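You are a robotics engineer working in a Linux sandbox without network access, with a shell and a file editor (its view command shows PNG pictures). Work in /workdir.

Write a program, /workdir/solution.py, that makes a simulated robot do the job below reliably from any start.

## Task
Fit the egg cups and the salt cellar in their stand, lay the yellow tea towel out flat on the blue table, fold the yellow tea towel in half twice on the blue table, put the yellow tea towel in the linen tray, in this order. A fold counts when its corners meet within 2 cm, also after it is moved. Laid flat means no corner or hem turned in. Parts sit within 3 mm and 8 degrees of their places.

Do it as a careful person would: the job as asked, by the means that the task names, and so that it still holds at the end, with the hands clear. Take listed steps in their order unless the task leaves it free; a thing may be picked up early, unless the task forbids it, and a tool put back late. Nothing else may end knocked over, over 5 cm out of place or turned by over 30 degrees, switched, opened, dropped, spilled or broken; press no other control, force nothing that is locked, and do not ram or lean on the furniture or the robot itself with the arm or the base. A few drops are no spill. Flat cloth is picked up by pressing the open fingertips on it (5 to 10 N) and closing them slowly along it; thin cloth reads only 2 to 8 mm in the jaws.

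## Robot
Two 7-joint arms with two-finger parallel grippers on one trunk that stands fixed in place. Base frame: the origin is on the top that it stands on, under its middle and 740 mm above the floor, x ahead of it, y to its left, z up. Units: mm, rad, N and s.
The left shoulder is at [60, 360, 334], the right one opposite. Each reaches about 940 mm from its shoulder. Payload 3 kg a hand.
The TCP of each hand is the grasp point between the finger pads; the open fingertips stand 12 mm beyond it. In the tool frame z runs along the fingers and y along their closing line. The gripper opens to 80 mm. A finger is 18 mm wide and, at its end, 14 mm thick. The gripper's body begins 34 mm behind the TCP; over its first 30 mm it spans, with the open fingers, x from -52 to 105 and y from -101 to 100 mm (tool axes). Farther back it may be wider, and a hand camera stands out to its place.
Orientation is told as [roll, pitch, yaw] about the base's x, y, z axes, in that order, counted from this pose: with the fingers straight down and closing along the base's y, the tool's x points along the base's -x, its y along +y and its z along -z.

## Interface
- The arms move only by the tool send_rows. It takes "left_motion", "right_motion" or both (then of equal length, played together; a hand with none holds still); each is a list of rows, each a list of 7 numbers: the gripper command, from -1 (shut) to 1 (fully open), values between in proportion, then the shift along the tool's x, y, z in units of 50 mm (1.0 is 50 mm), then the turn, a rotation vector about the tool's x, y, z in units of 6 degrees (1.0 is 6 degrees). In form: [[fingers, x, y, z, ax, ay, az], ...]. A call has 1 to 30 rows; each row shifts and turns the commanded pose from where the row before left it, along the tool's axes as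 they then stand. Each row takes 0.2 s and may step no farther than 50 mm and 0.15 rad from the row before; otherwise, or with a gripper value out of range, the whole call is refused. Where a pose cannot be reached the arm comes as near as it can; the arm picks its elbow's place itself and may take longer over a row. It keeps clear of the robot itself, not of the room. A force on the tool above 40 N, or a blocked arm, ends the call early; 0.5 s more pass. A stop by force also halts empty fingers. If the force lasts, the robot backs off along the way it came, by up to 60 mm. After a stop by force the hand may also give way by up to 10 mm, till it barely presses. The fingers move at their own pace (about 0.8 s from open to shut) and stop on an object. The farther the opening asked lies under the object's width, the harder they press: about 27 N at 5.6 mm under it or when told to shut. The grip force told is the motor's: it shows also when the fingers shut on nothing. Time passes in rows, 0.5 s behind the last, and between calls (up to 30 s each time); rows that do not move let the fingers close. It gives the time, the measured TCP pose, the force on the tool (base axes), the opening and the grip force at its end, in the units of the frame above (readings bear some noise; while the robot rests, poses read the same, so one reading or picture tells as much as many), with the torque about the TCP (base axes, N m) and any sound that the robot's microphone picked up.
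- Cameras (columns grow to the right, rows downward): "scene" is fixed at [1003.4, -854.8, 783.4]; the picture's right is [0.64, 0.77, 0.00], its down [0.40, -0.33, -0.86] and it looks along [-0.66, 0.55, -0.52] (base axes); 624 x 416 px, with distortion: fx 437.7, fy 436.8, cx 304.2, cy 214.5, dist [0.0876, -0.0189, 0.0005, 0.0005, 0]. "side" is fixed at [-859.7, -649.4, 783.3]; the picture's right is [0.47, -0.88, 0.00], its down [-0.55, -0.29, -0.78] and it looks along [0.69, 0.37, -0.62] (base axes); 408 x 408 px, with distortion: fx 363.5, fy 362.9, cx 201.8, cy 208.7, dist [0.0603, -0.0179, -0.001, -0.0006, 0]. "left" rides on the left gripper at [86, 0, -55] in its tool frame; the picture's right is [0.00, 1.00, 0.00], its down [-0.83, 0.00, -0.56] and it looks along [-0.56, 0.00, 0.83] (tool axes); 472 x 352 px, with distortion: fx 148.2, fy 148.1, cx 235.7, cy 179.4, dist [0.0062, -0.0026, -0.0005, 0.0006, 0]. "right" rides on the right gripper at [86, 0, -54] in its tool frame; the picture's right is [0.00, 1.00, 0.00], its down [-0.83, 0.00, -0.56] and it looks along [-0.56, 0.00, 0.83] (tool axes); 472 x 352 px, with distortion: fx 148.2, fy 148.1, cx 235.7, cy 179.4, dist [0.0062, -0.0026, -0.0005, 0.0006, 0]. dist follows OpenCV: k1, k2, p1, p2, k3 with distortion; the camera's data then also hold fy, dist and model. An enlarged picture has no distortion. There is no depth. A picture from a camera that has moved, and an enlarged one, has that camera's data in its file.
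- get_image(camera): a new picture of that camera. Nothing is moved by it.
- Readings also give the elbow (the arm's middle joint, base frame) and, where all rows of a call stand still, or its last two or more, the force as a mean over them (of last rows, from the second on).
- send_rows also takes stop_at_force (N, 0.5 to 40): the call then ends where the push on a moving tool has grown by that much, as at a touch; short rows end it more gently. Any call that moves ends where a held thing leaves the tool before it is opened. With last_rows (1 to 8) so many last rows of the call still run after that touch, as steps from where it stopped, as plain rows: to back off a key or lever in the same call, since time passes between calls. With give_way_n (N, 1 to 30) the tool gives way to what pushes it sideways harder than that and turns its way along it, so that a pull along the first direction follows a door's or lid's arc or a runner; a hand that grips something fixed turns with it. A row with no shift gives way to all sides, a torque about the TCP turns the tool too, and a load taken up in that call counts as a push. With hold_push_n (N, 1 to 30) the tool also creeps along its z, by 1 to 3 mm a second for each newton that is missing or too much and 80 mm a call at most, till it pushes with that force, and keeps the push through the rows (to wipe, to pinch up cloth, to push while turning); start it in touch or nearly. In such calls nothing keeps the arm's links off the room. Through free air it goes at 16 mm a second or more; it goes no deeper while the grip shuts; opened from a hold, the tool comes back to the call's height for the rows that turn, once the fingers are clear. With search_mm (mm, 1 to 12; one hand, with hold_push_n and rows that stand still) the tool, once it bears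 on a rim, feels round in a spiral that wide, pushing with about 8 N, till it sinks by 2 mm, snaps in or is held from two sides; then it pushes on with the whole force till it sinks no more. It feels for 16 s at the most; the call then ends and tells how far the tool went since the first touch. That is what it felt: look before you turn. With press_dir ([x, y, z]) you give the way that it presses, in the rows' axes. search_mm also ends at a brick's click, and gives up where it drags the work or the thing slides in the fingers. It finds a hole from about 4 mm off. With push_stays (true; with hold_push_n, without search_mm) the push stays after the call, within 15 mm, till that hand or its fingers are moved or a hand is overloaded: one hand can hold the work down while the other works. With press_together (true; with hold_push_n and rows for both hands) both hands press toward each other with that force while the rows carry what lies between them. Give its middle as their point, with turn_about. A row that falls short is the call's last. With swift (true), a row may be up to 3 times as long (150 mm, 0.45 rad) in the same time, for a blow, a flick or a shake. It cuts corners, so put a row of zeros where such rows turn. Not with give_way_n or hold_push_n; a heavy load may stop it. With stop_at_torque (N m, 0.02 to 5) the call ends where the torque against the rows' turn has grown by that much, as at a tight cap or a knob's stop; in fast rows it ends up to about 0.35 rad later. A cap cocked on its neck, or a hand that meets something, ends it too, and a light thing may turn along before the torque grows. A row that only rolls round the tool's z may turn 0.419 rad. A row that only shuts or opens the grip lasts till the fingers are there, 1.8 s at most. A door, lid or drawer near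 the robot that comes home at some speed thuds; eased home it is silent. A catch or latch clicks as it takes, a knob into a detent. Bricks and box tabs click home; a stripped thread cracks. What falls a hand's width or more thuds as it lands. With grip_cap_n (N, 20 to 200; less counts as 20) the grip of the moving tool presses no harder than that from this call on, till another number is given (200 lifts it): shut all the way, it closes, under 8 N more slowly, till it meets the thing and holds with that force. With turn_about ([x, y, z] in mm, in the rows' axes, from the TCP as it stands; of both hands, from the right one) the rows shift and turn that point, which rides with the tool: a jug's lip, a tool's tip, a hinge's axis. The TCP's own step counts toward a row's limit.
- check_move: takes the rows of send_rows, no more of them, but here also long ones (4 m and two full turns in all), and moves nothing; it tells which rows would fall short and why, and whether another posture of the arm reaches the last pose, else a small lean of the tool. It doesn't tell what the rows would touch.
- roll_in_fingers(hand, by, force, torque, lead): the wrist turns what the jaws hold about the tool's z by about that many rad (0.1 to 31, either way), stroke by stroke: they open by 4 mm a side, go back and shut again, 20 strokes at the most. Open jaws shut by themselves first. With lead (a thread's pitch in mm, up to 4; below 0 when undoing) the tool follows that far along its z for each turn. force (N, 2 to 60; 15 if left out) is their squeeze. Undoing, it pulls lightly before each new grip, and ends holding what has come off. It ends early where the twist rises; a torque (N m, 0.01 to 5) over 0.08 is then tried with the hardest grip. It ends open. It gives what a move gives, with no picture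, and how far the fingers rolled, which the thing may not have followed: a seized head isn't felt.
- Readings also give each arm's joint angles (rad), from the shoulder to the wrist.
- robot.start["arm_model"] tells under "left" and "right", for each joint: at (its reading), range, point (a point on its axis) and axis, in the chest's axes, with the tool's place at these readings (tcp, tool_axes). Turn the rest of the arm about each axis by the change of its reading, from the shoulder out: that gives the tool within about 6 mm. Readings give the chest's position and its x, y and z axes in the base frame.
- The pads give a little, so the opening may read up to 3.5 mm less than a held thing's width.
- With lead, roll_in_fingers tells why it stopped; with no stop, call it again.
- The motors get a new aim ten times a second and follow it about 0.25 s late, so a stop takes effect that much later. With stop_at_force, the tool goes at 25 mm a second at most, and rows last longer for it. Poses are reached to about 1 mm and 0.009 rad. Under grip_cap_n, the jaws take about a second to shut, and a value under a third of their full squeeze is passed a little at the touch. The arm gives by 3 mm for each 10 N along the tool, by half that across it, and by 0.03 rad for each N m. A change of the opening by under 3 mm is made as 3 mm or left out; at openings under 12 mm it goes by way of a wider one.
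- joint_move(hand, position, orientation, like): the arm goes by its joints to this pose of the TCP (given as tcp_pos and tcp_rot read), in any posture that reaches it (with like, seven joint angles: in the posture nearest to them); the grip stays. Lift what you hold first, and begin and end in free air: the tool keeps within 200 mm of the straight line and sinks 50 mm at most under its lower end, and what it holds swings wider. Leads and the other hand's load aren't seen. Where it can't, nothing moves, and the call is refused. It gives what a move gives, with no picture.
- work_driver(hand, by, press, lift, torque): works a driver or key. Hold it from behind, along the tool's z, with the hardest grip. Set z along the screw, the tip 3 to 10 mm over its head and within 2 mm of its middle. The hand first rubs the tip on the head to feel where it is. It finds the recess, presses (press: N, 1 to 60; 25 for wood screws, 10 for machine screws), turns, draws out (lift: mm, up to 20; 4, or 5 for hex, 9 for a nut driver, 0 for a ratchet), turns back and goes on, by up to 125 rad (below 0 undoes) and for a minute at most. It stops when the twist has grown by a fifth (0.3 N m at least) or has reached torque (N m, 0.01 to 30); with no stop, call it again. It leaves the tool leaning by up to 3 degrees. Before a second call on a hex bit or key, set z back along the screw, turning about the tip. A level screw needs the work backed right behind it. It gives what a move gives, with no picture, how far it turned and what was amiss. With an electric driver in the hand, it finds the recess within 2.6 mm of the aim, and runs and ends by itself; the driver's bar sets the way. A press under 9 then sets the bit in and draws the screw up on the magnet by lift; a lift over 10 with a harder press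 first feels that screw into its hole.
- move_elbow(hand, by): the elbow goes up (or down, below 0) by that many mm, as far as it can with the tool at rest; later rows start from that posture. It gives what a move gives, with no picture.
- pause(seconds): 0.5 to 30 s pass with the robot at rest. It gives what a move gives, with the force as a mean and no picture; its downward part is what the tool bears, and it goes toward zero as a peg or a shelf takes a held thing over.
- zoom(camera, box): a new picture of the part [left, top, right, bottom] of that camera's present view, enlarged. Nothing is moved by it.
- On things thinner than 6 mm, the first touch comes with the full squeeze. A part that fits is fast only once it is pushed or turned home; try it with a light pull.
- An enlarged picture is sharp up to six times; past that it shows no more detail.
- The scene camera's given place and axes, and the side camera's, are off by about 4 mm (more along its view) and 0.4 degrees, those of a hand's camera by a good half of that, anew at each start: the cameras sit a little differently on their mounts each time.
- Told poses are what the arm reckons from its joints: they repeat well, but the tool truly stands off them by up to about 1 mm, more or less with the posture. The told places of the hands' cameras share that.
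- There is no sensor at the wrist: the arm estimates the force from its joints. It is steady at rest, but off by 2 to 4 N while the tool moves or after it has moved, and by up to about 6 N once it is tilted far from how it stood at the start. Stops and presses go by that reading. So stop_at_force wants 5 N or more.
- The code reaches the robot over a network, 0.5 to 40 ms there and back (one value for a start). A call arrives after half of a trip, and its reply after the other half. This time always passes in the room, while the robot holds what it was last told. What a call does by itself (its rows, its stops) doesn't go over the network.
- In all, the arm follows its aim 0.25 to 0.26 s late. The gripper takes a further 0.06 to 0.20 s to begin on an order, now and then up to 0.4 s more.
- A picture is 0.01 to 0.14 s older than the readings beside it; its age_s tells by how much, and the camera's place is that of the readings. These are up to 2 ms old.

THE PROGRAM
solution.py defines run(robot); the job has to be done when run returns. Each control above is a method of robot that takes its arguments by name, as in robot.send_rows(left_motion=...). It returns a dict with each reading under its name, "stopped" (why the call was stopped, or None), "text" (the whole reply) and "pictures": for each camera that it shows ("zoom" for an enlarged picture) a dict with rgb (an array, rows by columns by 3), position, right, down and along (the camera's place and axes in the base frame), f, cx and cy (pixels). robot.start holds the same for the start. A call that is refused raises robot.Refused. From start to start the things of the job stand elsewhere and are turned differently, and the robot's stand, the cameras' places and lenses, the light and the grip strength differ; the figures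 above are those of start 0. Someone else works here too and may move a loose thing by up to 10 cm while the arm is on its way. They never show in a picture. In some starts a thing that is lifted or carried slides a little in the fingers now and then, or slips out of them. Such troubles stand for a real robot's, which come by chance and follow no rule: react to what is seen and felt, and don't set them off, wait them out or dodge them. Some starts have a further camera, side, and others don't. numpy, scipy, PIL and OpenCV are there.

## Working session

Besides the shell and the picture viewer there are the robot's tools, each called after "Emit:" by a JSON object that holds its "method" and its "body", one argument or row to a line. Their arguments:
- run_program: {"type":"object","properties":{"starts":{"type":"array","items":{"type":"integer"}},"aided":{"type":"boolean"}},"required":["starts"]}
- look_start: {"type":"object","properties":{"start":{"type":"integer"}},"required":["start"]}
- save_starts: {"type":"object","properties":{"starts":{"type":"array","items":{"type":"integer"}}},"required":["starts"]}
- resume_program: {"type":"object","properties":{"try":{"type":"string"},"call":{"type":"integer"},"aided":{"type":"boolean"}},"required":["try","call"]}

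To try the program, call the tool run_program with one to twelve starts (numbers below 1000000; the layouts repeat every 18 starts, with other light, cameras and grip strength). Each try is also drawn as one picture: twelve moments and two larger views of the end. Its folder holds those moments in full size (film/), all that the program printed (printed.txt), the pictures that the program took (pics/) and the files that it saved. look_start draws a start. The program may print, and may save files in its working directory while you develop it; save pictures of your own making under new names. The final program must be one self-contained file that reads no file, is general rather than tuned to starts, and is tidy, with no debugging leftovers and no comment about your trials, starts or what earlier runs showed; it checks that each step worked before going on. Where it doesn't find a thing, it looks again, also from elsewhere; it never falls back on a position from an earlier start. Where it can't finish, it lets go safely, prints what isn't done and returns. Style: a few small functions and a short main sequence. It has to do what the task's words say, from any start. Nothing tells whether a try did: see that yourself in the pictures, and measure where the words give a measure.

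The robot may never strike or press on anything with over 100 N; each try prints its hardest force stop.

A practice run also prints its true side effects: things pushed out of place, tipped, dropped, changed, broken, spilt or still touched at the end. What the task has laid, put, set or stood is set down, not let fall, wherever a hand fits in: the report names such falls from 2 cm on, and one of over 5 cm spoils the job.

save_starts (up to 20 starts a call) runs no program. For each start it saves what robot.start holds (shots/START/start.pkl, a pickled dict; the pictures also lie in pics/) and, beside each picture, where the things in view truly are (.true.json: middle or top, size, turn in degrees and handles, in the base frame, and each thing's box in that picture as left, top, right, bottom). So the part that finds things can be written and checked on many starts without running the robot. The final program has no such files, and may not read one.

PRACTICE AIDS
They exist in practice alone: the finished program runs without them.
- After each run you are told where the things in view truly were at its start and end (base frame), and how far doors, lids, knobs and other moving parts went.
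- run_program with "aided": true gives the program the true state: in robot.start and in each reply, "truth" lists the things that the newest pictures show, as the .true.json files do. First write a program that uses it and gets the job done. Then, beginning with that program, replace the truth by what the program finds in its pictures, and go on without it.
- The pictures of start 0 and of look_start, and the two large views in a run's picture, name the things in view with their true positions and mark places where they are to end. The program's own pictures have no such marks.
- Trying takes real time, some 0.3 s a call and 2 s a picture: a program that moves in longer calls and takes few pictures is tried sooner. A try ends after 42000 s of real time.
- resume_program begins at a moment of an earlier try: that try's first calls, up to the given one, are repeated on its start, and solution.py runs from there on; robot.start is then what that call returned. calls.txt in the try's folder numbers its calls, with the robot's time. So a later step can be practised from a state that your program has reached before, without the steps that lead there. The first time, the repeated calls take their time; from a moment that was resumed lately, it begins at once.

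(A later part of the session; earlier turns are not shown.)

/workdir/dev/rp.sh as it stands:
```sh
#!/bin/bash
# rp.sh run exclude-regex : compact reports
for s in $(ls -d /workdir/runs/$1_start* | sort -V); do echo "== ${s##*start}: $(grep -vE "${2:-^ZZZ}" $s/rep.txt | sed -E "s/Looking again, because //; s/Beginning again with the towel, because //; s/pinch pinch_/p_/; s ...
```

Emit:
{"method": "run_program", "body": {
  "starts": [156,157,158,159,160,161,162,163,164,165,166,167],
  "aided": true
}}

```text
start 156: the program ran to its end; ended at 1354 s after 858 calls; force stops 3, the hardest at 58 N; side effects: none; picture: runs/057_start156/film.png
truly, at the start (base frame, mm): egg cup stand middle [220.0, -279.0, 8.0], turned 60.0 degrees; banded egg cup middle [34.0, -93.0, 26.0], turned 39.0 degrees; banded egg cup middle [209.0, -93.0, 26.0], turned -24.0 degrees; banded egg cup middle [92.0, -166.0, 26.0], turned 179.0 degrees; banded egg cup middle [84.0, 71.0, 26.0], turned 58.0 degrees; blue salt cellar middle [267.0, -131.0, 35.0], turned 145.0 degrees; yellow tea towel middle [-384.0, -439.0, 23.0], its own corners [[-229.0, -394.0, 1.0], [-332.0, -426.0, 1.0], [-415.0, -410.0, 33.0], [-363.0, -575.0, 1.0]], 21% lying open; linen tray inside top [583.0, 343.0, 5.0], turned -126.0 degrees
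truly, at the end (base frame, mm): egg cup stand middle [254.0, -261.0, 8.0], turned 59.0 degrees; banded egg cup middle [239.0, -205.0, 34.0], turned -172.0 degrees; banded egg cup middle [200.0, -275.0, 34.0], turned 22.0 degrees; banded egg cup middle [269.0, -316.0, 34.0], turned 148.0 degrees; banded egg cup middle [308.0, -247.0, 34.0], turned 118.0 degrees; blue salt cellar middle [253.0, -260.0, 43.0], turned 100.0 degrees; yellow tea towel middle [506.0, 9.0, -2.0], its own corners [[448.0, -181.0, -35.0], [691.0, 68.0, -36.0], [706.0, 60.0, -31.0], [459.0, -185.0, -31.0]], 45% lying open; blue table top [290.0, 205.0, 0.0], turned -135.0 degrees; linen tray inside top [588.0, 348.0, 5.0], turned -127.0 degrees; linen tray middle [588.0, 348.0, 15.0], turned 53.0 degrees

start 157: the program ran to its end; ended at 661 s after 446 calls; force stops 3, the hardest at 60 N; side effects: none; picture: runs/057_start157/film.png
truly, at the start (base frame, mm): egg cup stand middle [510.0, -509.0, 8.0], turned -166.0 degrees; banded egg cup middle [175.0, -593.0, 26.0], turned 159.0 degrees; banded egg cup middle [462.0, -260.0, 26.0], turned 62.0 degrees; banded egg cup middle [235.0, -393.0, 26.0], turned 125.0 degrees; banded egg cup middle [363.0, -316.0, 26.0], turned 142.0 degrees; blue salt cellar middle [332.0, -459.0, 35.0], turned -106.0 degrees; yellow tea towel middle [178.0, -908.0, 21.0], its own corners [[311.0, -830.0, 1.0], [238.0, -905.0, 1.0], [114.0, -849.0, 3.0], [222.0, -1005.0, 12.0]], 21% lying open; blue table top [210.0, -100.0, 0.0], turned -90.0 degrees; linen tray inside top [366.0, 241.0, 5.0], turned -113.0 degrees; plastic plant pot middle [-85.0, -910.0, 60.0], turned -90.0 degrees; succulent middle [-85.0, -570.0, 53.0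], turned 160.0 degrees
truly, at the end (base frame, mm): egg cup stand middle [510.0, -509.0, 8.0], turned -167.0 degrees; banded egg cup middle [558.0, -538.0, 34.0], turned 69.0 degrees; banded egg cup middle [481.0, -557.0, 34.0], turned 17.0 degrees; banded egg cup middle [540.0, -461.0, 34.0], turned -116.0 degrees; banded egg cup middle [462.0, -479.0, 34.0], turned -7.0 degrees; blue salt cellar middle [510.0, -510.0, 43.0], turned 74.0 degrees; yellow tea towel middle [375.0, -49.0, 5.0], its own corners [[225.0, -277.0, 4.0], [573.0, -227.0, 1.0], [506.0, -14.0, 10.0], [194.0, 118.0, 1.0]], 64% lying open; blue table top [210.0, -100.0, 0.0], turned -90.0 degrees; linen tray inside top [369.0, 243.0, 5.0], turned -114.0 degrees; linen tray middle [369.0, 243.0, 15.0], turned 66.0 degrees

start 158: the program ran to its end; ended at 1141 s after 756 calls; force stops 4, the hardest at 62 N; side effects: none; picture: runs/057_start158/film.png
truly, at the start (base frame, mm): egg cup stand middle [163.0, -253.0, 8.0], turned -125.0 degrees; banded egg cup middle [288.0, -32.0, 26.0], turned -55.0 degrees; banded egg cup middle [89.0, -93.0, 26.0], turned -158.0 degrees; banded egg cup middle [394.0, -46.0, 26.0], turned 6.0 degrees; banded egg cup middle [182.0, -29.0, 26.0], turned 96.0 degrees; blue salt cellar middle [267.0, -172.0, 35.0], turned -117.0 degrees; yellow tea towel middle [-315.0, -339.0, 22.0], its own corners [[-151.0, -333.0, 1.0], [-260.0, -350.0, 1.0], [-354.0, -285.0, 61.0], [-396.0, -459.0, 1.0]], 27% lying open; blue table top [290.0, 205.0, 0.0], turned -135.0 degrees; linen tray inside top [599.0, 414.0, 5.0], turned -135.0 degrees
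truly, at the end (base frame, mm): egg cup stand middle [196.0, -225.0, 8.0], turned -121.0 degrees; banded egg cup middle [183.0, -170.0, 34.0], turned -55.0 degrees; banded egg cup middle [142.0, -238.0, 34.0], turned -83.0 degrees; banded egg cup middle [251.0, -212.0, 34.0], turned -10.0 degrees; banded egg cup middle [210.0, -279.0, 34.0], turned -173.0 degrees; blue salt cellar middle [197.0, -224.0, 43.0], turned 16.0 degrees; yellow tea towel middle [392.0, 161.0, 13.0], its own corners [[335.0, 58.0, 1.0], [304.0, 76.0, 4.0], [294.0, 79.0, 1.0], [392.0, 34.0, 23.0]], 19% lying open; blue table top [290.0, 205.0, 0.0], turned -135.0 degrees; linen tray inside top [608.0, 413.0, 5.0], turned -135.0 degrees; linen tray middle [608.0, 413.0, 15.0], turned 45.0 degrees

start 159: the program ran to its end; ended at 1090 s after 685 calls; force stops 3, the hardest at 56 N; side effects: none; picture: runs/057_start159/film.png
truly, at the start (base frame, mm): egg cup stand middle [229.0, -333.0, 8.0], turned -137.0 degrees; banded egg cup middle [286.0, -151.0, 26.0], turned -118.0 degrees; banded egg cup middle [176.0, -215.0, 26.0], turned -69.0 degrees; banded egg cup middle [39.0, -206.0, 26.0], turned -26.0 degrees; banded egg cup middle [118.0, -86.0, 26.0], turned 120.0 degrees; blue salt cellar middle [236.0, -97.0, 35.0], turned -122.0 degrees; yellow tea towel middle [-356.0, -396.0, 19.0], its own corners [[-192.0, -381.0, 1.0], [-316.0, -413.0, 1.0], [-401.0, -326.0, 28.0], [-402.0, -518.0, 1.0]], 25% lying open; linen tray inside top [634.0, 391.0, 5.0], turned -118.0 degrees
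truly, at the end (base frame, mm): egg cup stand middle [271.0, -327.0, 8.0], turned -136.0 degrees; banded egg cup middle [270.0, -382.0, 34.0], turned -27.0 degrees; banded egg cup middle [216.0, -326.0, 34.0], turned -24.0 degrees; banded egg cup middle [272.0, -269.0, 34.0], turned -11.0 degrees; banded egg cup middle [327.0, -326.0, 34.0], turned -105.0 degrees; blue salt cellar middle [271.0, -327.0, 43.0], turned -152.0 degrees; yellow tea towel middle [443.0, 46.0, 15.0], its own corners [[386.0, 117.0, 11.0], [601.0, 103.0, 17.0], [348.0, 130.0, 1.0], [312.0, -41.0, 16.0]], 28% lying open; blue table top [290.0, 134.0, 0.0], turned -135.0 degrees; linen tray inside top [646.0, 396.0, 5.0], turned -118.0 degrees; linen tray middle [646.0, 396.0, 15.0], turned 62.0 degrees

start 160: the program ran to its end; ended at 537 s after 383 calls; force stops 1, the hardest at 54 N; side effects: none; picture: runs/057_start160/film.png
truly, at the start (base frame, mm): egg cup stand middle [461.0, -503.0, 8.0], turned 31.0 degrees; banded egg cup middle [311.0, -471.0, 26.0], turned 83.0 degrees; banded egg cup middle [411.0, -274.0, 26.0], turned 111.0 degrees; banded egg cup middle [423.0, -354.0, 26.0], turned 3.0 degrees; banded egg cup middle [283.0, -612.0, 26.0], turned -121.0 degrees; blue salt cellar middle [233.0, -483.0, 35.0], turned 138.0 degrees; yellow tea towel middle [137.0, -923.0, 20.0], its own corners [[226.0, -788.0, 1.0], [184.0, -901.0, 1.0], [105.0, -944.0, 56.0], [217.0, -1034.0, 1.0]], 24% lying open; blue table top [210.0, -100.0, 0.0], turned -90.0 degrees; linen tray inside top [308.0, 264.0, 5.0], turned -93.0 degrees; plastic plant pot middle [-85.0, -910.0, 60.0], turned -90.0 degrees; succulent middle [-85.0, -570.0, 53.0], turned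 160.0 degrees
truly, at the end (base frame, mm): egg cup stand middle [461.0, -503.0, 8.0], turned 31.0 degrees; banded egg cup middle [407.0, -489.0, 34.0], turned -173.0 degrees; banded egg cup middle [517.0, -517.0, 34.0], turned 82.0 degrees; banded egg cup middle [475.0, -448.0, 34.0], turned 34.0 degrees; banded egg cup middle [449.0, -558.0, 34.0], turned -77.0 degrees; blue salt cellar middle [461.0, -502.0, 43.0], turned 153.0 degrees; yellow tea towel middle [355.0, -43.0, 6.0], its own corners [[524.0, -266.0, 8.0], [230.0, -253.0, 8.0], [203.0, 96.0, 1.0], [492.0, 73.0, 1.0]], 63% lying open; blue table top [210.0, -100.0, 0.0], turned -90.0 degrees; linen tray inside top [309.0, 271.0, 5.0], turned -93.0 degrees; linen tray middle [309.0, 271.0, 15.0], turned 87.0 degrees

start 161: the program ran to its end; ended at 820 s after 544 calls; force stops 2, the hardest at 58 N; side effects: none; picture: runs/057_start161/film.png
truly, at the start (base frame, mm): egg cup stand middle [476.0, -464.0, 8.0], turned -90.0 degrees; banded egg cup middle [506.0, -339.0, 26.0], turned -14.0 degrees; banded egg cup middle [367.0, -621.0, 26.0], turned 52.0 degrees; banded egg cup middle [314.0, -390.0, 26.0], turned -150.0 degrees; banded egg cup middle [307.0, -513.0, 26.0], turned 140.0 degrees; blue salt cellar middle [437.0, -288.0, 35.0], turned 122.0 degrees; yellow tea towel middle [177.0, -988.0, 21.0], its own corners [[272.0, -851.0, 1.0], [219.0, -975.0, 1.0], [109.0, -975.0, 14.0], [237.0, -988.0, 6.0]], 19% lying open; blue table top [210.0, -100.0, 0.0], turned -90.0 degrees; linen tray inside top [372.0, 280.0, 5.0], turned -65.0 degrees
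truly, at the end (base frame, mm): egg cup stand middle [476.0, -464.0, 8.0], turned -90.0 degrees; banded egg cup middle [437.0, -425.0, 34.0], turned -29.0 degrees; banded egg cup middle [515.0, -505.0, 34.0], turned 52.0 degrees; banded egg cup middle [517.0, -424.0, 34.0], turned 134.0 degrees; banded egg cup middle [437.0, -504.0, 34.0], turned -9.0 degrees; blue salt cellar middle [477.0, -464.0, 43.0], turned 138.0 degrees; yellow tea towel middle [483.0, -25.0, 5.0], its own corners [[582.0, -142.0, 1.0], [540.0, -157.0, 1.0], [529.0, -165.0, 3.0], [554.0, -154.0, 11.0]], 27% lying open; blue table top [210.0, -100.0, 0.0], turned -90.0 degrees; linen tray inside top [376.0, 289.0, 5.0], turned -64.0 degrees; linen tray middle [376.0, 289.0, 15.0], turned 116.0 degrees

start 162: the program ran to its end; ended at 1179 s after 761 calls; force stops 16, the hardest at 80 N; side effects: none; picture: runs/057_start162/film.png
truly, at the start (base frame, mm): egg cup stand middle [225.0, -326.0, 8.0], turned -30.0 degrees; banded egg cup middle [159.0, -10.0, 26.0], turned -59.0 degrees; banded egg cup middle [192.0, -157.0, 26.0], turned -21.0 degrees; banded egg cup middle [43.0, -106.0, 26.0], turned 57.0 degrees; banded egg cup middle [66.0, -198.0, 26.0], turned 20.0 degrees; blue salt cellar middle [386.0, -87.0, 35.0], turned 143.0 degrees; yellow tea towel middle [-385.0, -485.0, 20.0], its own corners [[-231.0, -452.0, 1.0], [-343.0, -502.0, 1.0], [-403.0, -473.0, 42.0], [-399.0, -640.0, 1.0]], 25% lying open; blue table top [290.0, 134.0, 0.0], turned -135.0 degrees; linen tray inside top [587.0, 361.0, 5.0], turned -141.0 degrees
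truly, at the end (base frame, mm): egg cup stand middle [261.0, -321.0, 8.0], turned -29.0 degrees; banded egg cup middle [317.0, -304.0, 34.0], turned 5.0 degrees; banded egg cup middle [207.0, -336.0, 34.0], turned -21.0 degrees; banded egg cup middle [277.0, -375.0, 34.0], turned 117.0 degrees; banded egg cup middle [246.0, -266.0, 34.0], turned 35.0 degrees; blue salt cellar middle [262.0, -320.0, 43.0], turned 98.0 degrees; yellow tea towel middle [526.0, -15.0, 5.0], its own corners [[491.0, -158.0, 1.0], [489.0, -155.0, 1.0], [477.0, -149.0, 4.0], [489.0, -156.0, 4.0]], 25% lying open; blue table top [290.0, 134.0, 0.0], turned -135.0 degrees; linen tray inside top [598.0, 361.0, 5.0], turned -141.0 degrees; linen tray middle [598.0, 361.0, 15.0], turned 39.0 degrees

start 163: the program ran to its end; ended at 1660 s after 1000 calls; force stops 8, the hardest at 72 N; side effects: none; picture: runs/057_start163/film.png
truly, at the start (base frame, mm): egg cup stand middle [152.0, -247.0, 8.0], turned 134.0 degrees; banded egg cup middle [134.0, -64.0, 26.0], turned 173.0 degrees; banded egg cup middle [257.0, -70.0, 26.0], turned 146.0 degrees; banded egg cup middle [-112.0, -57.0, 26.0], turned 88.0 degrees; banded egg cup middle [199.0, -130.0, 26.0], turned -33.0 degrees; blue salt cellar middle [321.0, -13.0, 35.0], turned 46.0 degrees; yellow tea towel middle [-373.0, -388.0, 23.0], its own corners [[-220.0, -369.0, 1.0], [-332.0, -409.0, 1.0], [-423.0, -331.0, 35.0], [-418.0, -529.0, 1.0]], 22% lying open; blue table top [290.0, 205.0, 0.0], turned -135.0 degrees; linen tray inside top [610.0, 409.0, 5.0], turned -145.0 degrees
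truly, at the end (base frame, mm): egg cup stand middle [178.0, -216.0, 8.0], turned 134.0 degrees; banded egg cup middle [177.0, -272.0, 34.0], turned -97.0 degrees; banded egg cup middle [121.0, -214.0, 34.0], turned -50.0 degrees; banded egg cup middle [180.0, -160.0, 34.0], turned -62.0 degrees; blue salt cellar middle [179.0, -216.0, 43.0], turned 106.0 degrees; yellow tea towel middle [516.0, 55.0, 6.0], its own corners [[507.0, -91.0, 1.0], [500.0, -80.0, 18.0], [495.0, -90.0, 23.0], [491.0, -83.0, 1.0]], 25% lying open; blue table top [290.0, 205.0, 0.0], turned -135.0 degrees; linen tray inside top [612.0, 413.0, 5.0], turned -145.0 degrees; linen tray middle [612.0, 413.0, 15.0], turned 35.0 degrees

start 164: the program ran to its end; ended at 639 s after 429 calls; force stops 2, the hardest at 53 N; side effects: none; picture: runs/057_start164/film.png
truly, at the start (base frame, mm): egg cup stand middle [474.0, -502.0, 8.0], turned 95.0 degrees; banded egg cup middle [326.0, -532.0, 26.0], turned 41.0 degrees; banded egg cup middle [531.0, -319.0, 26.0], turned 13.0 degrees; banded egg cup middle [199.0, -373.0, 26.0], turned -37.0 degrees; banded egg cup middle [390.0, -382.0, 26.0], turned -21.0 degrees; blue salt cellar middle [168.0, -447.0, 35.0], turned 1.0 degrees; yellow tea towel middle [144.0, -906.0, 22.0], its own corners [[250.0, -788.0, 1.0], [198.0, -888.0, 1.0], [-10.0, -908.0, 1.0], [239.0, -1020.0, 1.0]], 25% lying open; blue table top [210.0, -100.0, 0.0], turned -90.0 degrees; linen tray inside top [361.0, 365.0, 5.0], turned -89.0 degrees; plastic plant pot middle [-85.0, -910.0, 60.0], turned -90.0 degrees; succulent middle [-85.0, -570.0, 53.0], turned 160.0 degrees
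truly, at the end (base frame, mm): egg cup stand middle [474.0, -502.0, 8.0], turned 95.0 degrees; banded egg cup middle [438.0, -545.0, 34.0], turned 41.0 degrees; banded egg cup middle [511.0, -459.0, 34.0], turned -18.0 degrees; banded egg cup middle [517.0, -538.0, 34.0], turned -67.0 degrees; banded egg cup middle [431.0, -466.0, 34.0], turned -21.0 degrees; blue salt cellar middle [474.0, -502.0, 43.0], turned -28.0 degrees; yellow tea towel middle [365.0, 376.0, 9.0], its own corners [[251.0, 284.0, 8.0], [247.0, 291.0, 7.0], [241.0, 295.0, 6.0], [239.0, 309.0, 18.0]], 28% lying open; blue table top [210.0, -100.0, 0.0], turned -90.0 degrees; linen tray inside top [361.0, 372.0, 5.0], turned -89.0 degrees; linen tray middle [361.0, 372.0, 15.0], turned 91.0 degrees

start 165: the program ran to its end; ended at 944 s after 605 calls; force stops 10, the hardest at 54 N; side effects: none; picture: runs/057_start165/film.png
truly, at the start (base frame, mm): egg cup stand middle [196.0, -264.0, 8.0], turned -122.0 degrees; banded egg cup middle [80.0, -86.0, 26.0], turned -86.0 degrees; banded egg cup middle [395.0, -122.0, 26.0], turned -156.0 degrees; banded egg cup middle [12.0, -182.0, 26.0], turned -101.0 degrees; banded egg cup middle [59.0, 126.0, 26.0], turned -52.0 degrees; blue salt cellar middle [435.0, -20.0, 35.0], turned 14.0 degrees; yellow tea towel middle [-367.0, -291.0, 21.0], its own corners [[-206.0, -278.0, 1.0], [-303.0, -321.0, 1.0], [-397.0, -253.0, 31.0], [-420.0, -398.0, 1.0]], 22% lying open; blue table top [290.0, 205.0, 0.0], turned -135.0 degrees; linen tray inside top [590.0, 429.0, 5.0], turned -141.0 degrees
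truly, at the end (base frame, mm): egg cup stand middle [228.0, -241.0, 8.0], turned -122.0 degrees; banded egg cup middle [242.0, -295.0, 34.0], turned -40.0 degrees; banded egg cup middle [174.0, -253.0, 34.0], turned -81.0 degrees; banded egg cup middle [215.0, -185.0, 34.0], turned -56.0 degrees; banded egg cup middle [284.0, -228.0, 34.0], turned -68.0 degrees; blue salt cellar middle [229.0, -241.0, 43.0], turned 58.0 degrees; yellow tea towel middle [433.0, 181.0, 20.0], its own corners [[495.0, 178.0, 4.0], [516.0, 160.0, 14.0], [510.0, 151.0, 20.0], [499.0, 116.0, 6.0]], 13% lying open; blue table top [290.0, 205.0, 0.0], turned -135.0 degrees; linen tray inside top [596.0, 431.0, 5.0], turned -141.0 degrees; linen tray middle [596.0, 431.0, 15.0], turned 39.0 degrees

start 166: the program ran to its end; ended at 848 s after 565 calls; force stops 3, the hardest at 57 N; side effects: none; picture: runs/057_start166/film.png
truly, at the start (base frame, mm): egg cup stand middle [448.0, -540.0, 8.0], turned 171.0 degrees; banded egg cup middle [360.0, -305.0, 26.0], turned 86.0 degrees; banded egg cup middle [415.0, -403.0, 26.0], turned -15.0 degrees; banded egg cup middle [208.0, -534.0, 26.0], turned -10.0 degrees; banded egg cup middle [297.0, -440.0, 26.0], turned 79.0 degrees; blue salt cellar middle [549.0, -406.0, 35.0], turned -147.0 degrees; yellow tea towel middle [132.0, -913.0, 24.0], its own corners [[234.0, -806.0, 1.0], [176.0, -894.0, 1.0], [94.0, -921.0, 41.0], [207.0, -1033.0, 1.0]], 21% lying open; blue table top [210.0, -100.0, 0.0], turned -90.0 degrees; linen tray inside top [362.0, 209.0, 5.0], turned -102.0 degrees
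truly, at the end (base frame, mm): egg cup stand middle [448.0, -540.0, 8.0], turned 171.0 degrees; banded egg cup middle [481.0, -587.0, 34.0], turned -11.0 degrees; banded egg cup middle [416.0, -495.0, 34.0], turned -15.0 degrees; banded egg cup middle [494.0, -508.0, 34.0], turned -70.0 degrees; banded egg cup middle [404.0, -574.0, 34.0], turned -72.0 degrees; blue salt cellar middle [448.0, -541.0, 43.0], turned 123.0 degrees; yellow tea towel middle [367.0, 210.0, 9.0], its own corners [[240.0, 131.0, 8.0], [241.0, 131.0, 10.0], [219.0, 188.0, 17.0], [237.0, 145.0, 7.0]], 28% lying open; blue table top [210.0, -100.0, 0.0], turned -90.0 degrees; linen tray inside top [355.0, 216.0, 5.0], turned -103.0 degrees; linen tray middle [355.0, 216.0, 15.0], turned 77.0 degrees

start 167: the program ran to its end; ended at 1512 s after 944 calls; force stops 11, the hardest at 62 N; side effects: none; picture: runs/057_start167/film.png
truly, at the start (base frame, mm): egg cup stand middle [236.0, -296.0, 8.0], turned -54.0 degrees; banded egg cup middle [-79.0, -190.0, 26.0], turned 78.0 degrees; banded egg cup middle [120.0, -208.0, 26.0], turned -65.0 degrees; banded egg cup middle [291.0, -156.0, 26.0], turned 69.0 degrees; banded egg cup middle [9.0, -153.0, 26.0], turned 153.0 degrees; blue salt cellar middle [151.0, 100.0, 35.0], turned -172.0 degrees; yellow tea towel middle [-337.0, -369.0, 19.0], its own corners [[-174.0, -391.0, 1.0], [-298.0, -404.0, 1.0], [-361.0, -320.0, 13.0], [-448.0, -516.0, 1.0]], 27% lying open; blue table top [290.0, 134.0, 0.0], turned -135.0 degrees; linen tray inside top [637.0, 301.0, 5.0], turned -150.0 degrees
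truly, at the end (base frame, mm): egg cup stand middle [306.0, -279.0, 8.0], turned -59.0 degrees; banded egg cup middle [362.0, -293.0, 34.0], turned 6.0 degrees; banded egg cup middle [292.0, -332.0, 34.0], turned -18.0 degrees; banded egg cup middle [251.0, -265.0, 34.0], turned 69.0 degrees; banded egg cup middle [319.0, -224.0, 34.0], turned -56.0 degrees; blue salt cellar middle [306.0, -280.0, 43.0], turned 173.0 degrees; yellow tea towel middle [514.0, -55.0, 1.0], its own corners [[710.0, 4.0, -6.0], [467.0, -247.0, -33.0], [464.0, -252.0, -31.0], [712.0, -3.0, -10.0]], 42% lying open; blue table top [290.0, 134.0, 0.0], turned -135.0 degrees; linen tray inside top [642.0, 303.0, 5.0], turned -150.0 degrees; linen tray middle [642.0, 303.0, 15.0], turned 30.0 degrees
```

```bash
cd /workdir/dev && ./rp.sh 057 '^seat|^set_down|^survey|^tray|^intray|^cam|^mid|^END' 75 | sed -E 's/ N  #[0-9]+ [a-z_]*//g; s/The job is not done[^;]*;//; s/the towel//g' | cut -c1-2600
```

```text
== 156: pfet r3.4/42;sv#192 A0.37;e48 a49;ptip lX;e43 a47;ptip l2.3/31;e3 a97;ptip r2.5/42;span 580;e2 a101;ptip r2.5/30;span 456;in;F#279 z[4,1,7,16] off[30,35,6,11] tip[10,7,6,19] m33 ;pcor l3.1/11 rX;pcor r2.5/28;span 470;out;F#331 z[1,8,4,16] off[4,69,8,6] tip[5,33,20,11] m14 ;pcor l2.5/29 r1.9/42;span 490;in;F#364 z[1,3,5,10] off[5,6,4,5] tip[8,4,4,9] m6 ;ramp;F#375 z[1,3,5,9] off[3,5,4,5] tip[4,4,4,9] m6 ;pcor l2.5/42 r2.5/28;span 496;out;F#402 z[1,1,14,10] off[3,28,13,3] tip[6,16,17,7] m9 ;ramp;F#421 z[1,1,7,9] off[3,40,25,2] tip[5,19,0,7] m21 ;pcor l2.7/12 r2.1/33;span 496;in;F#452 z[1,1,7,12] off[4,5,4,6] tip[7,5,3,6] m7 FLAT;!51;pmid l2.3/42 r2.3/41;sv#478 A0.45 [360,219,386,221] m22;FOLD1 [11,8,352,351,358,345];P#478 the first fold is not true;sv#491 A0.45;e20 a54;ptip l2.3/30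;e2 a100;ptip r2.7/29;span 580;e0 a110;ptip l2.5/42;span 463;in;F#563 z[21,1,1,11] off[21,8,7,22] tip[18,8,8,18] m23 ;pcor lX rX;F#586 z[21,2,1,13] off[21,8,5,22] tip[19,9,9,20] m24 ;pcor l2.5/30 rX;pcor rX;F#622 z[21,1,1,11] off[22,10,2,23] tip[18,10,3,18] m25 ;pcor l2.9/37 r2.9/35;span 461;in;F#653 z[8,1,1,17] off[14,6,6,23] tip[17,10,7,17] m22 ;pcor lX r2.3/42;pcor l2.3/31;span 496;out;F#696 z[16,1,1,1] off[11,16,10,5] tip[9,7,12,2] m6 ;ramp;F#713 z[10,1,1,1] off[7,8,26,4] tip[8,2,0,2] m16 ;pcor l1.9/39 r2.5/29;span 485;in;F#743 z[9,1,1,1] off[8,5,3,5] tip[12,5,5,4] m8 ;ramp;F#762 z[8,1,1,1] off[8,4,2,5] tip[12,4,5,4] m8 ;pcor l2.5/28 rX;pcor r2.3/42;span 496;in;F#808 z[18,1,9,19] off[14,4,6,5] tip[7,4,2,7] m7 FLAT;!58;!50;pmid l2.7/14 r2.3/42;sv#834 A0.45 [358,219,416,217] m33;FOLD1 [12,14,351,349,355,347];P#834 the first fold is not true;P#850 
== 157: pfet r4.0/31;sv#162 A0.29;e5 a102;ptip l3.0/30;e4 a101;ptip r2.6/23;span 580;e2 a111;ptip r2.6/23;span 459;in;P#230 stopped in row 5 (left hand): the arm was blocked (forearm on somethi;F#245 z[29,1,5,16] off[43,13,3,10] tip[16,13,1,14] m49 ;e5 a108;ptip l2.6/22;e22 a142;ptip r2.0/30;span 580;e2 a102;ptip r2.6/20;span 483;in;F#316 z[19,11,1,5] off[53,3,4,0] tip[24,5,4,4] m6 ;pcor l2.0/31 r2.6/22;span 496;out;F#349 z[16,19,2,4] off[7,1,11,3] tip[8,1,9,5] m10 ;ramp;F#368 z[10,14,1,2] off[5,1,32,2] tip[7,1,13,5] m5 ;!44;!60;!43;pcor l2.0/31 r2.0/29;span 496;in;F#400 z[7,2,1,5] off[4,2,9,5] tip[7,6,9,2] m5 ;ramp;P#416 stopped in row 7 (left hand): the arm was blocked (forearm on somethi;P#434 
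== 158: P#141 the arm cannot bring the salt cellar to its place;pfet r4.8/40;sv#220 A0.27;e2 a101;ptip l2.4/41;e49 a114;ptip r3.1/41;span 580;e1 a91;ptip l2.6/28;span 496;in;sv#294 A0.42;P#296  does not lie flat;sv#311 A0.42;e4 a93;ptip l4.4/29;e4 a108;ptip r2.9/16;span 580;e7 a137;ptip rX;e6 a142;ptip r2.2/41;span 459;in;F#393 z[21,2,1,15] off[42,17,8,61] tip[10,6,10,11] m30 ;pcor l3.1/16 r2.0/33;span 479;out;F#430 z[1,9,1,1] off[14,36,6,29] tip[3,12,8,18] m13 ;ramp;F#451 z[1,5,1,1] off[14,37,4,31] tip[3,11,6,18] m12 ;pcor l2.4/28 r2.6/17;span 474;in;F#484 z[1,3,1,1] off[6,23,6,28] tip[7,4,9,15] m9 ;ramp;F#503 z[1,3,1,1] off[12,22,5,26] tip[3,3,8,14] m7 ;pcor l10.8/37 r1.8/40;span 489;out;F#532 z[1,1,1,1] off[13,25,13,27] tip[1,13,9,18] m10 ;ramp;F#553 z[1,0,1,1] off[13,26,1,28] tip[3,2,0,17] m6 ;pcor l4.0/40 r2.4/27;span 476;in;F#583 z[1,1,1,1] off[15,21,3,27] tip[1,3,5,15] m7 ;ramp;F#602 z[1,1,1,1] off[15,21,3,26] tip[2,3,5,15] m5 ;pcor l3.7/41 r2.4/26;span 484;in;F#635 z[15,15,12,19] off[24,14,18,12] tip[9,6,17,7] m8 ;ramp;F#657 z[9,14,10,13] off[21,16,8,4] tip[6,5,8,3] m8 FLAT;!55;!62;!49;pmid lX r2.6/15;pmid l2.4/40;sv#695 A0.45 [360,220,363,217] m6;FOLD1 [44,22,348,343,359,333];pfol l3.3/41;!40;FOLD2 [42,6,44,45,47,39] [[29,1,-8],[-14,-9,-3],[-16,-13,-7],[1,20,18]];P#726 stopped in row 1 (right hand): the force on the tool passed its limit;P#746 
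== 159: !56;pfet r4.2/35;sv#176 A0.32;e45 a99;ptip l2.2/24;e3 a143;ptip r2.9/31;span 472;sv#217 A0.65;e1 a113;ptip l2.5/25;e13 a96;ptip r2.9/35;span 580;e2 a104;ptip r2.5/24;span 496;in;F#289 z[3,1,1,7] off[19,3,3,17] tip[7,2,4,3] m19 ;pcor l2.5/24 r2.5/23;span 496;out;F#322 z[20,1,1,12] off[24,4,20,9] tip[16,6,12,5] m7 ;ramp;F#340 z[16,1,1,13] off[9,3,35,7] tip[11,4,18,4] m7 ;pcor l3.2/26 r2.1/9;span 485;in;F#367 z[26,1,1,9] off[28,4,4,4] tip[17,5,5,1] m6 ;ramp;F#386 z[15,1,1,9] off[6,3,4,2] tip[9,4,7,1] m6 ;pcor l2.5/23 rX;pcor rX;pcor r2.3/35;span 490;out;F#437 z[17,1,1,5] off[7,3,26,6] tip[9,5,10,6] m21 ;pcor l2.0/32 r2.1/35;span 496;in;F#465 z[15,1,1,2] off[7,3,4,0] tip[12,6,5,5] m6 ;ramp;F#483 z[14,1,1,2] off[6,3,3,0] tip[10,6,5,5] m6 ;pcor l2.1/35 r2.6/35;span 496;in;F#505 z[7,1,1,6] off[12,2,5,5] tip[8,4,6,10] m16 ;pcor l2.5/34 r1.7/35;span 490;out;F#527 z[18,2,1,19] off[11,13,6,22] tip[6,14,7,17] m6 ;!46;ramp;F#548 z[12,1,1,18] off[6,7,0,14] tip[4,7,4,8] m5 FLAT;!49;pmid l2.3/34 r2.5/34;sv#572 A0.45 [358,217,355,219] m5;FOLD1 [8,17,347,349,350,347];pfol l2.6/24;sv#611 A0.28 [253,187,257,202] m13;FOLD2 [10,39,43,21,17,51] [[-11,1,-2],[30,12,-4],[-1,-6,10],[-18,-6,-3]];P#612 the second fold is not true;sv#625 A0.28;e235 a102;ptip l12.7/31;e10 a101;ptip r2.3/28;P#656  slipped out of the fingers;P#678 
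== 160: pfet r6.9/13;sv#200 A0.25;e2 a103;ptip l1.5/25;e56 a121;ptip r5.7/19;span 554;e0 a114;ptip l2.5/19;span 426;in;sv#268 A0.64;P#270  does not lie flat;sv#284 A0.64;e2 a96;ptip l2.7/20;e1 a105;ptip r2.5/30;span 580;e3 a102;ptip r2.7/21;span 496;!54;in;P#356 stopped in row 6 (left hand): the arm was blocked (forearm on somethi;P#375 
== 161: pfet r3.1/22;sv#165 A0.28;e56 a43;ptip lX;e52 a36;ptip l2.5/18;e1 a99;ptip r11.5/24;span 580;e7 a111;ptip l2.7/24;span 487;in;F#252 z[24,7,1,3] off[13,12,4,5] tip[20,19,5,2] m14 ;pcor l1.8/24 r2.7/25;span 496;out;F#284 z[16,11,1,2] off[6,3,15,3] tip[11,5,15,4] m5 ;ramp;F#302 z[5,11,1,2] off[7,4,33,2] tip[12,4,21,3] m4 ;P#307 stopped in row 2 (right hand): the arm was blocked (arm near the robo;F#321 z[5,11,1,2] off[7,3,33,3] tip[11,4,21,3] m4 ;F#324 z[5,11,1,2] off[7,3,33,3] tip[9,4,20,3] m4 ;pcor lX rX;F#347 z[6,6,1,3] off[8,3,34,1] tip[10,6,20,4] m8 ;pcor l2.2/17 r2.5/25;span 489;out;F#370 z[8,2,1,2] off[7,1,50,3] tip[11,7,4,4] m26 ;!40;pcor l2.0/24 r2.0/24;span 496;in;F#395 z[6,1,1,6] off[7,1,4,5] tip[9,5,6,6] m5 ;!58;ramp;F#415 z[3,1,1,5] off[7,1,2,5] tip[9,4,5,5] m6 ;pcor l2.5/25 rX;pcor r2.7/24;span 490;out;F#451 z[3,1,1,4] off[2,4,5,2] tip[5,2,4,2] m8 FLAT;pmid l2.7/18 r4.3/25;sv#477 A0.44 [344,222,354,221] m5;FOLD1 [4,33,357,323,327,353];pfol l3.9/25;sv#515 A0.28 [257,184,254,198] m12;FOLD2 [32,14,45,28,58,17] [[31,12,-3],[-11,-2,-3],[-22,-10,-1],[3,0,7]];P#516 the second fold is not true;P#533 
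== 162: pfet r3.8/7;sv#168 A0.28;e39 a62;ptip l2.2/19;e2 a102;ptip r2.6/17;span 580;e2 a121;ptip r2.9/24;span 448;in;F#242 z[10,1,1,19] off[54,7,5,26] tip[10,16,7,7] m34 ;pcor l3.0/21 r2.1/19;span 482;out;F#282 z[1,1,1,1] off[10,23,11,13] tip[7,13,11,14] m16 ;!46;pcor l4.5/23 r2.1/23;span 441;in;F#315 z[1,7,1,3] off[34,3,4,8] tip[8,4,5,11] m17 ;pcor l2.9/16 r2.6/18;span 496;out;F#345 z[1,13,1,2] off[49,11,5,6] tip[22,9,7,9] m10 ;ramp;F#362 z[1,7,1,1] off[49,65,3,6] tip[21,10,4,7] m47 ;pcor l2.6/16 r2.2/23;span 444;in;F#395 z[1,6,1,1] off[4,16,3,11] tip[15,15,5,12] m11 ;ramp;F#415 z[1,6,1,1] off[2,7,4,7] tip[3,9,5,7] m7 ;pcor l2.6/24 r2.7/16;span 496;!48;in;F#446 z[1,4,9,17] off[12,7,4,11] tip[11,8,5,7] m7 ;ramp;F#464 z[1,4,9,10] off[9,6,4,4] tip[9,6,5,7] m7 ;pcor l2.6/15 r2.6/23;span 496;!47;out;F#493 z[1,4,9,10] off[6,7,11,7] tip[7,10,13,4] m6 ;ramp;F#512 z[1,2,4,10] off[6,7,7,7] tip[7,6,6,4] m6 ;!56;!58;pcor l2.6/16 r1.9/22;span 496;in;F#544 z[6,2,3,10] off[8,4,4,2] tip[14,7,4,3] m6 ;ramp;F#561 z[2,1,3,10] off[6,3,4,2] tip[6,6,3,4] m6 FLAT;!55;!58;pmid lX r2.6/24;!80;!50;pmid l2.6/24;sv#605 A0.45 [360,218,361,218] m5;FOLD1 [11,18,351,349,355,346];pfol l3.8/23;sv#640 A0.27 [261,179,262,183] m6;FOLD2 [4,14,4,14,17,3] [[6,1,-2],[2,1,-2],[-11,-3,2],[3,1,2]];!42;!47;!45;!46;!44;P#687 the tray cannot be brought to its place;!40;!40;P#741 the tray cannot be brought to its place;P#756 
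== 163: P#79 no arm can get at an egg cup;!53;pfet r3.8/13;sv#223 A0.31;e108 a134;ptip l1.9/21;e38 a138;ptip r3.0/20;span 534;sv#261 A0.50;e0 a99;ptip l2.7/21;e0 a108;ptip r3.0/19;span 579;e7 a133;ptip r2.7/21;span 474;in;sv#328 A0.43;P#330  does not lie flat;sv#344 A0.43;e22 a115;ptip l3.5/16;e1 a112;ptip r3.0/21;span 503;sv#384 A0.30;e34 a117;ptip l3.5/21;e67 a103;ptip r3.2/21;span 575;e1 a109;ptip l2.7/20;span 486;in;F#447 z[2,1,23,5] off[17,4,31,87] tip[3,1,28,5] m44 ;!72;pcor lX r2.4/14;pcor l2.7/15;span 467;out;F#494 z[15,1,11,5] off[8,31,10,1] tip[6,2,9,4] m15 ;pcor l1.9/18 r1.9/21;span 492;in;F#521 z[5,1,13,12] off[3,9,7,1] tip[4,11,5,5] m10 ;ramp;F#533 z[5,1,12,12] off[3,8,6,1] tip[4,10,4,5] m10 ;pcor lX r2.4/15;pcor l2.7/20;span 495;out;F#571 z[5,1,24,9] off[3,13,19,2] tip[5,8,15,7] m15 ;pcor l2.7/17 r1.9/19;span 495;in;F#596 z[3,4,23,10] off[5,4,17,0] tip[8,7,14,6] m6 ;ramp;F#618 z[3,4,19,7] off[5,5,12,1] tip[8,7,9,7] m6 ;pcor lX r2.4/13;pcor l2.7/14;span 487;in;F#664 z[6,3,1,18] off[31,4,4,33] tip[3,5,5,5] m18 ;pcor lX r2.7/15;pcor lX;pcor l2.7/21;span 488;out;F#717 z[1,1,1,1] off[2,22,4,11] tip[3,6,4,14] m17 ;pcor l2.7/15 r2.7/13;span 490;in;F#743 z[1,3,1,1] off[5,4,3,11] tip[9,6,4,13] m6 ;ramp;F#761 z[1,3,1,1] off[2,4,3,8] tip[2,6,4,8] m6 ;pcor lX r2.7/15;pcor l2.7/20;span 490;out;F#800 z[1,2,1,1] off[2,6,5,7] tip[5,7,5,9] m5 ;ramp;F#820 z[1,3,1,1] off[2,7,2,6] tip[5,11,3,8] m5 ;pcor l2.7/17 r2.7/14;span 495;in;F#846 z[1,4,1,2] off[3,3,4,16] tip[7,4,6,11] m7 ;ramp;F#864 z[1,4,1,1] off[3,3,5,33] tip[2,4,5,18] m5 ;NOTFLAT go on;!50;pmid l2.7/21 r2.4/20;sv#889 A0.45 [360,219,359,216] m5;FOLD1 [7,18,338,349,354,333];pfol l4.1/21;sv#925 A0.27 [260,185,260,184] m6;FOLD2 [18,12,22,23,25,19] [[10,0,-10],[-3,6,7],[0,-5,12],[-7,-2,-10]];!52;!55;!59;!46;!53;P#973 the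 tray cannot be brought to its place;P#988 
== 164: pfet r7.9/21;sv#177 A0.31;e3 a109;ptip l2.3/40;e1 a78;!47;ptip r2.3/29;span 580;e1 a106;ptip l2.6/14;span 468;!53;in;F#255 z[16,4,1,18] off[11,3,7,4] tip[15,3,6,9] m5 ;pcor l2.6/28 r2.3/41;span 496;out;F#292 z[15,3,1,8] off[12,4,9,4] tip[9,5,11,5] m6 ;ramp;F#311 z[10,1,1,8] off[7,3,4,3] tip[7,3,4,5] m6 FLAT;pmid l2.3/41 r2.3/40;sv#339 A0.45 [358,220,362,218] m6;FOLD1 [8,12,350,352,357,345];pfol l4.6/12;sv#373 A0.28 [259,186,261,189] m8;FOLD2 [23,5,13,14,18,14] [[11,5,-2],[1,-1,-2],[-3,-4,-4],[-9,1,8]];sv#392 A0.28 [259,186,260,189] m8;pfol l4.0/40 r12.5/35;LOADED #408 0.27 top 28 [30,9,8,18] [30,8,9,18,16,23];CHECK [30,8,9,18,16,23];CHECK [29,7,8,19,15,23];
== 165: !40;!45;pfet r3.0/35;sv#207 A0.32;e22 a100;ptip l2.6/36;e5 a112;ptip r2.3/35;span 580;e5 a105;ptip l2.6/26;span 489;in;F#272 z[10,1,1,5] off[22,3,2,17] tip[7,6,6,10] m19 ;pcor l2.6/14 r2.6/25;span 496;out;F#303 z[13,2,1,16] off[9,15,6,16] tip[2,15,8,11] m8 ;ramp;F#319 z[13,1,1,12] off[8,4,1,8] tip[2,3,4,8] m9 ;pcor l2.0/36 r2.0/12;span 496;in;F#345 z[6,1,1,10] off[3,4,2,10] tip[2,5,4,10] m7 ;ramp;F#356 z[6,1,1,10] off[3,4,2,10] tip[2,5,5,10] m8 ;pcor l2.6/26 r2.6/13;span 496;out;F#380 z[4,3,2,11] off[6,7,5,7] tip[6,6,2,10] m8 ;ramp;F#397 z[3,1,2,10] off[5,4,5,7] tip[6,3,4,6] m8 FLAT;!54;pmid l2.3/36 rX;pmid r2.6/25;sv#435 A0.44 [357,217,358,212] m6;FOLD1 [9,11,351,354,357,347];pfol l3.3/36;sv#473 A0.26 [252,182,255,178] m5;FOLD2 [19,11,2,18,13,19] [[6,3,-3],[6,2,-1],[2,-5,6],[-13,0,-3]];!52;!50;!43;!44;!45;P#520 the tray cannot be brought to its place;!46;!53;sv#559 A0.26;e244 a117;ptip l4.3/36;P#574  is not to be seen;P#595 
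== 166: P#72 the part is not in the fingers;pfet r2.6/30;sv#174 A0.30;e29 a103;ptip l2.6/23;e2 a108;ptip r2.6/21;span 540;sv#220 A0.48;e4 a103;ptip l2.6/20;e107 a114;ptip r12.2/27;span 538;sv#263 A0.56;e3 a104;ptip l2.6/21;e0 a121;ptip r2.6/29;span 492;sv#306 A0.62;e3 a101;ptip l2.6/30;e8 a125;ptip r3.5/29;span 580;e2 a103;ptip l2.6/29;span 479;in;F#382 z[16,1,9,8] off[13,6,10,43] tip[8,4,9,19] m44 ;!52;pcor l2.6/30 r2.6/21;span 496;out;F#421 z[12,6,7,5] off[10,12,4,3] tip[6,16,3,2] m4 ;!57;ramp;F#438 z[10,1,7,5] off[6,7,3,4] tip[5,6,3,2] m4 FLAT;!52;pmid l2.6/29 r2.6/30;sv#463 A0.44 [354,219,354,218] m2;FOLD1 [13,12,351,351,353,349];pfol l3.2/29;sv#502 A0.28 [256,184,260,192] m9;FOLD2 [13,33,4,22,31,16] [[9,0,-4],[11,4,-4],[-16,-5,13],[-4,1,-5]];sv#521 A0.28 [255,185,259,191] m9;pfol l4.3/29 r2.6/20;LOADED #539 0.28 top 25 [15,2,60,48] [15,60,2,48,60,16];CHECK [15,60,2,48,60,16];CHECK [14,61,2,48,61,15];
== 167: P#17 the stand is no longer where it was;!57;!47;pfet r4.3/19;sv#202 A0.29;e47 a60;ptip l2.0/24;e73 a130;ptip r3.1/23;span 540;sv#243 A0.63;e5 a110;ptip l2.7/12;e4 a77;ptip r2.7/32;span 580;e6 a97;ptip r2.7/11;span 484;in;F#308 z[24,10,1,9] off[26,4,6,6] tip[14,5,6,5] m4 ;pcor l2.0/30 r2.3/27;span 496;out;F#341 z[23,6,1,8] off[19,2,14,6] tip[13,2,16,1] m4 ;ramp;F#362 z[12,6,1,8] off[7,1,3,3] tip[9,2,3,2] m5 ;!56;!46;pcor l2.0/33 r2.0/33;span 496;in;F#394 z[12,8,1,11] off[6,3,6,7] tip[7,3,9,1] m5 ;ramp;F#414 z[11,8,1,11] off[5,3,6,6] tip[7,3,9,1] m5 ;pcor l2.0/30 rX;pcor rX;pcor rX;F#463 z[10,11,1,10] off[6,11,6,10] tip[10,14,8,4] m12 ;ramp;F#484 z[10,8,1,10] off[6,10,3,9] tip[10,14,6,3] m10 ;pcor l2.0/27 r2.7/24;span 482;in;F#511 z[9,9,1,12] off[7,5,1,4] tip[12,6,3,8] m5 ;ramp;F#531 z[9,9,1,7] off[7,4,1,4] tip[12,6,3,7] m5 ;pcor l2.3/24 r2.3/25;span 496;in;F#559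 z[31,1,1,4] off[18,1,7,20] tip[10,7,9,6] m18 ;pcor lX r2.3/21;pcor l2.3/32;span 489;out;F#597 z[1,1,1,15] off[8,14,3,7] tip[11,15,4,8] m7 ;ramp;F#612 z[1,1,1,10] off[8,18,16,3] tip[8,1,12,5] m11 ;pcor l2.3/24 r2.0/31;span 496;in;F#640 z[2,2,1,10] off[8,14,24,1] tip[8,19,0,5] m20 ;!48;pcor l2.0/33 rX;pcor rX;!40;pcor r2.0/32;span 496;out;F#700 z[1,2,18,9] off[4,17,17,7] tip[5,19,5,3] m14 ;!58;!46;pcor l2.3/33 r2.0/32;span 496;in;F#731 z[1,3,1,7] off[8,2,6,0] tip[8,5,8,3] m6 FLAT;!57;pmid l2.3/33 r2.3/33;sv#754 A0.45 [358,218,383,218] m21;FOLD1 [6,10,353,350,349,354];P#754 the first fold is not true;sv#767 A0.45;e17 a58;ptip l2.3/32;e2 a117;ptip r2.0/32;span 580;e2 a101;ptip l3.1/14;span 486;in;F#832 z[9,1,1,5] off[7,2,3,3] tip[8,4,4,8] m5 FLAT;pcor l2.3/32 r2.0/23;span 496;out;F#865 z[2,2,2,5] off[7,2,4,4] tip[9,2,7,4] m5 ;ramp;F#886 z[1,2,1,5] off[4,3,5,3] tip[6,2,5,4] m5 FLAT;!62;!62;pmid l2.3/33 r2.3/33;sv#912 A0.45 [358,219,410,216] m31;FOLD1 [5,6,349,351,354,345];P#912 the first fold is not true;P#928 
```

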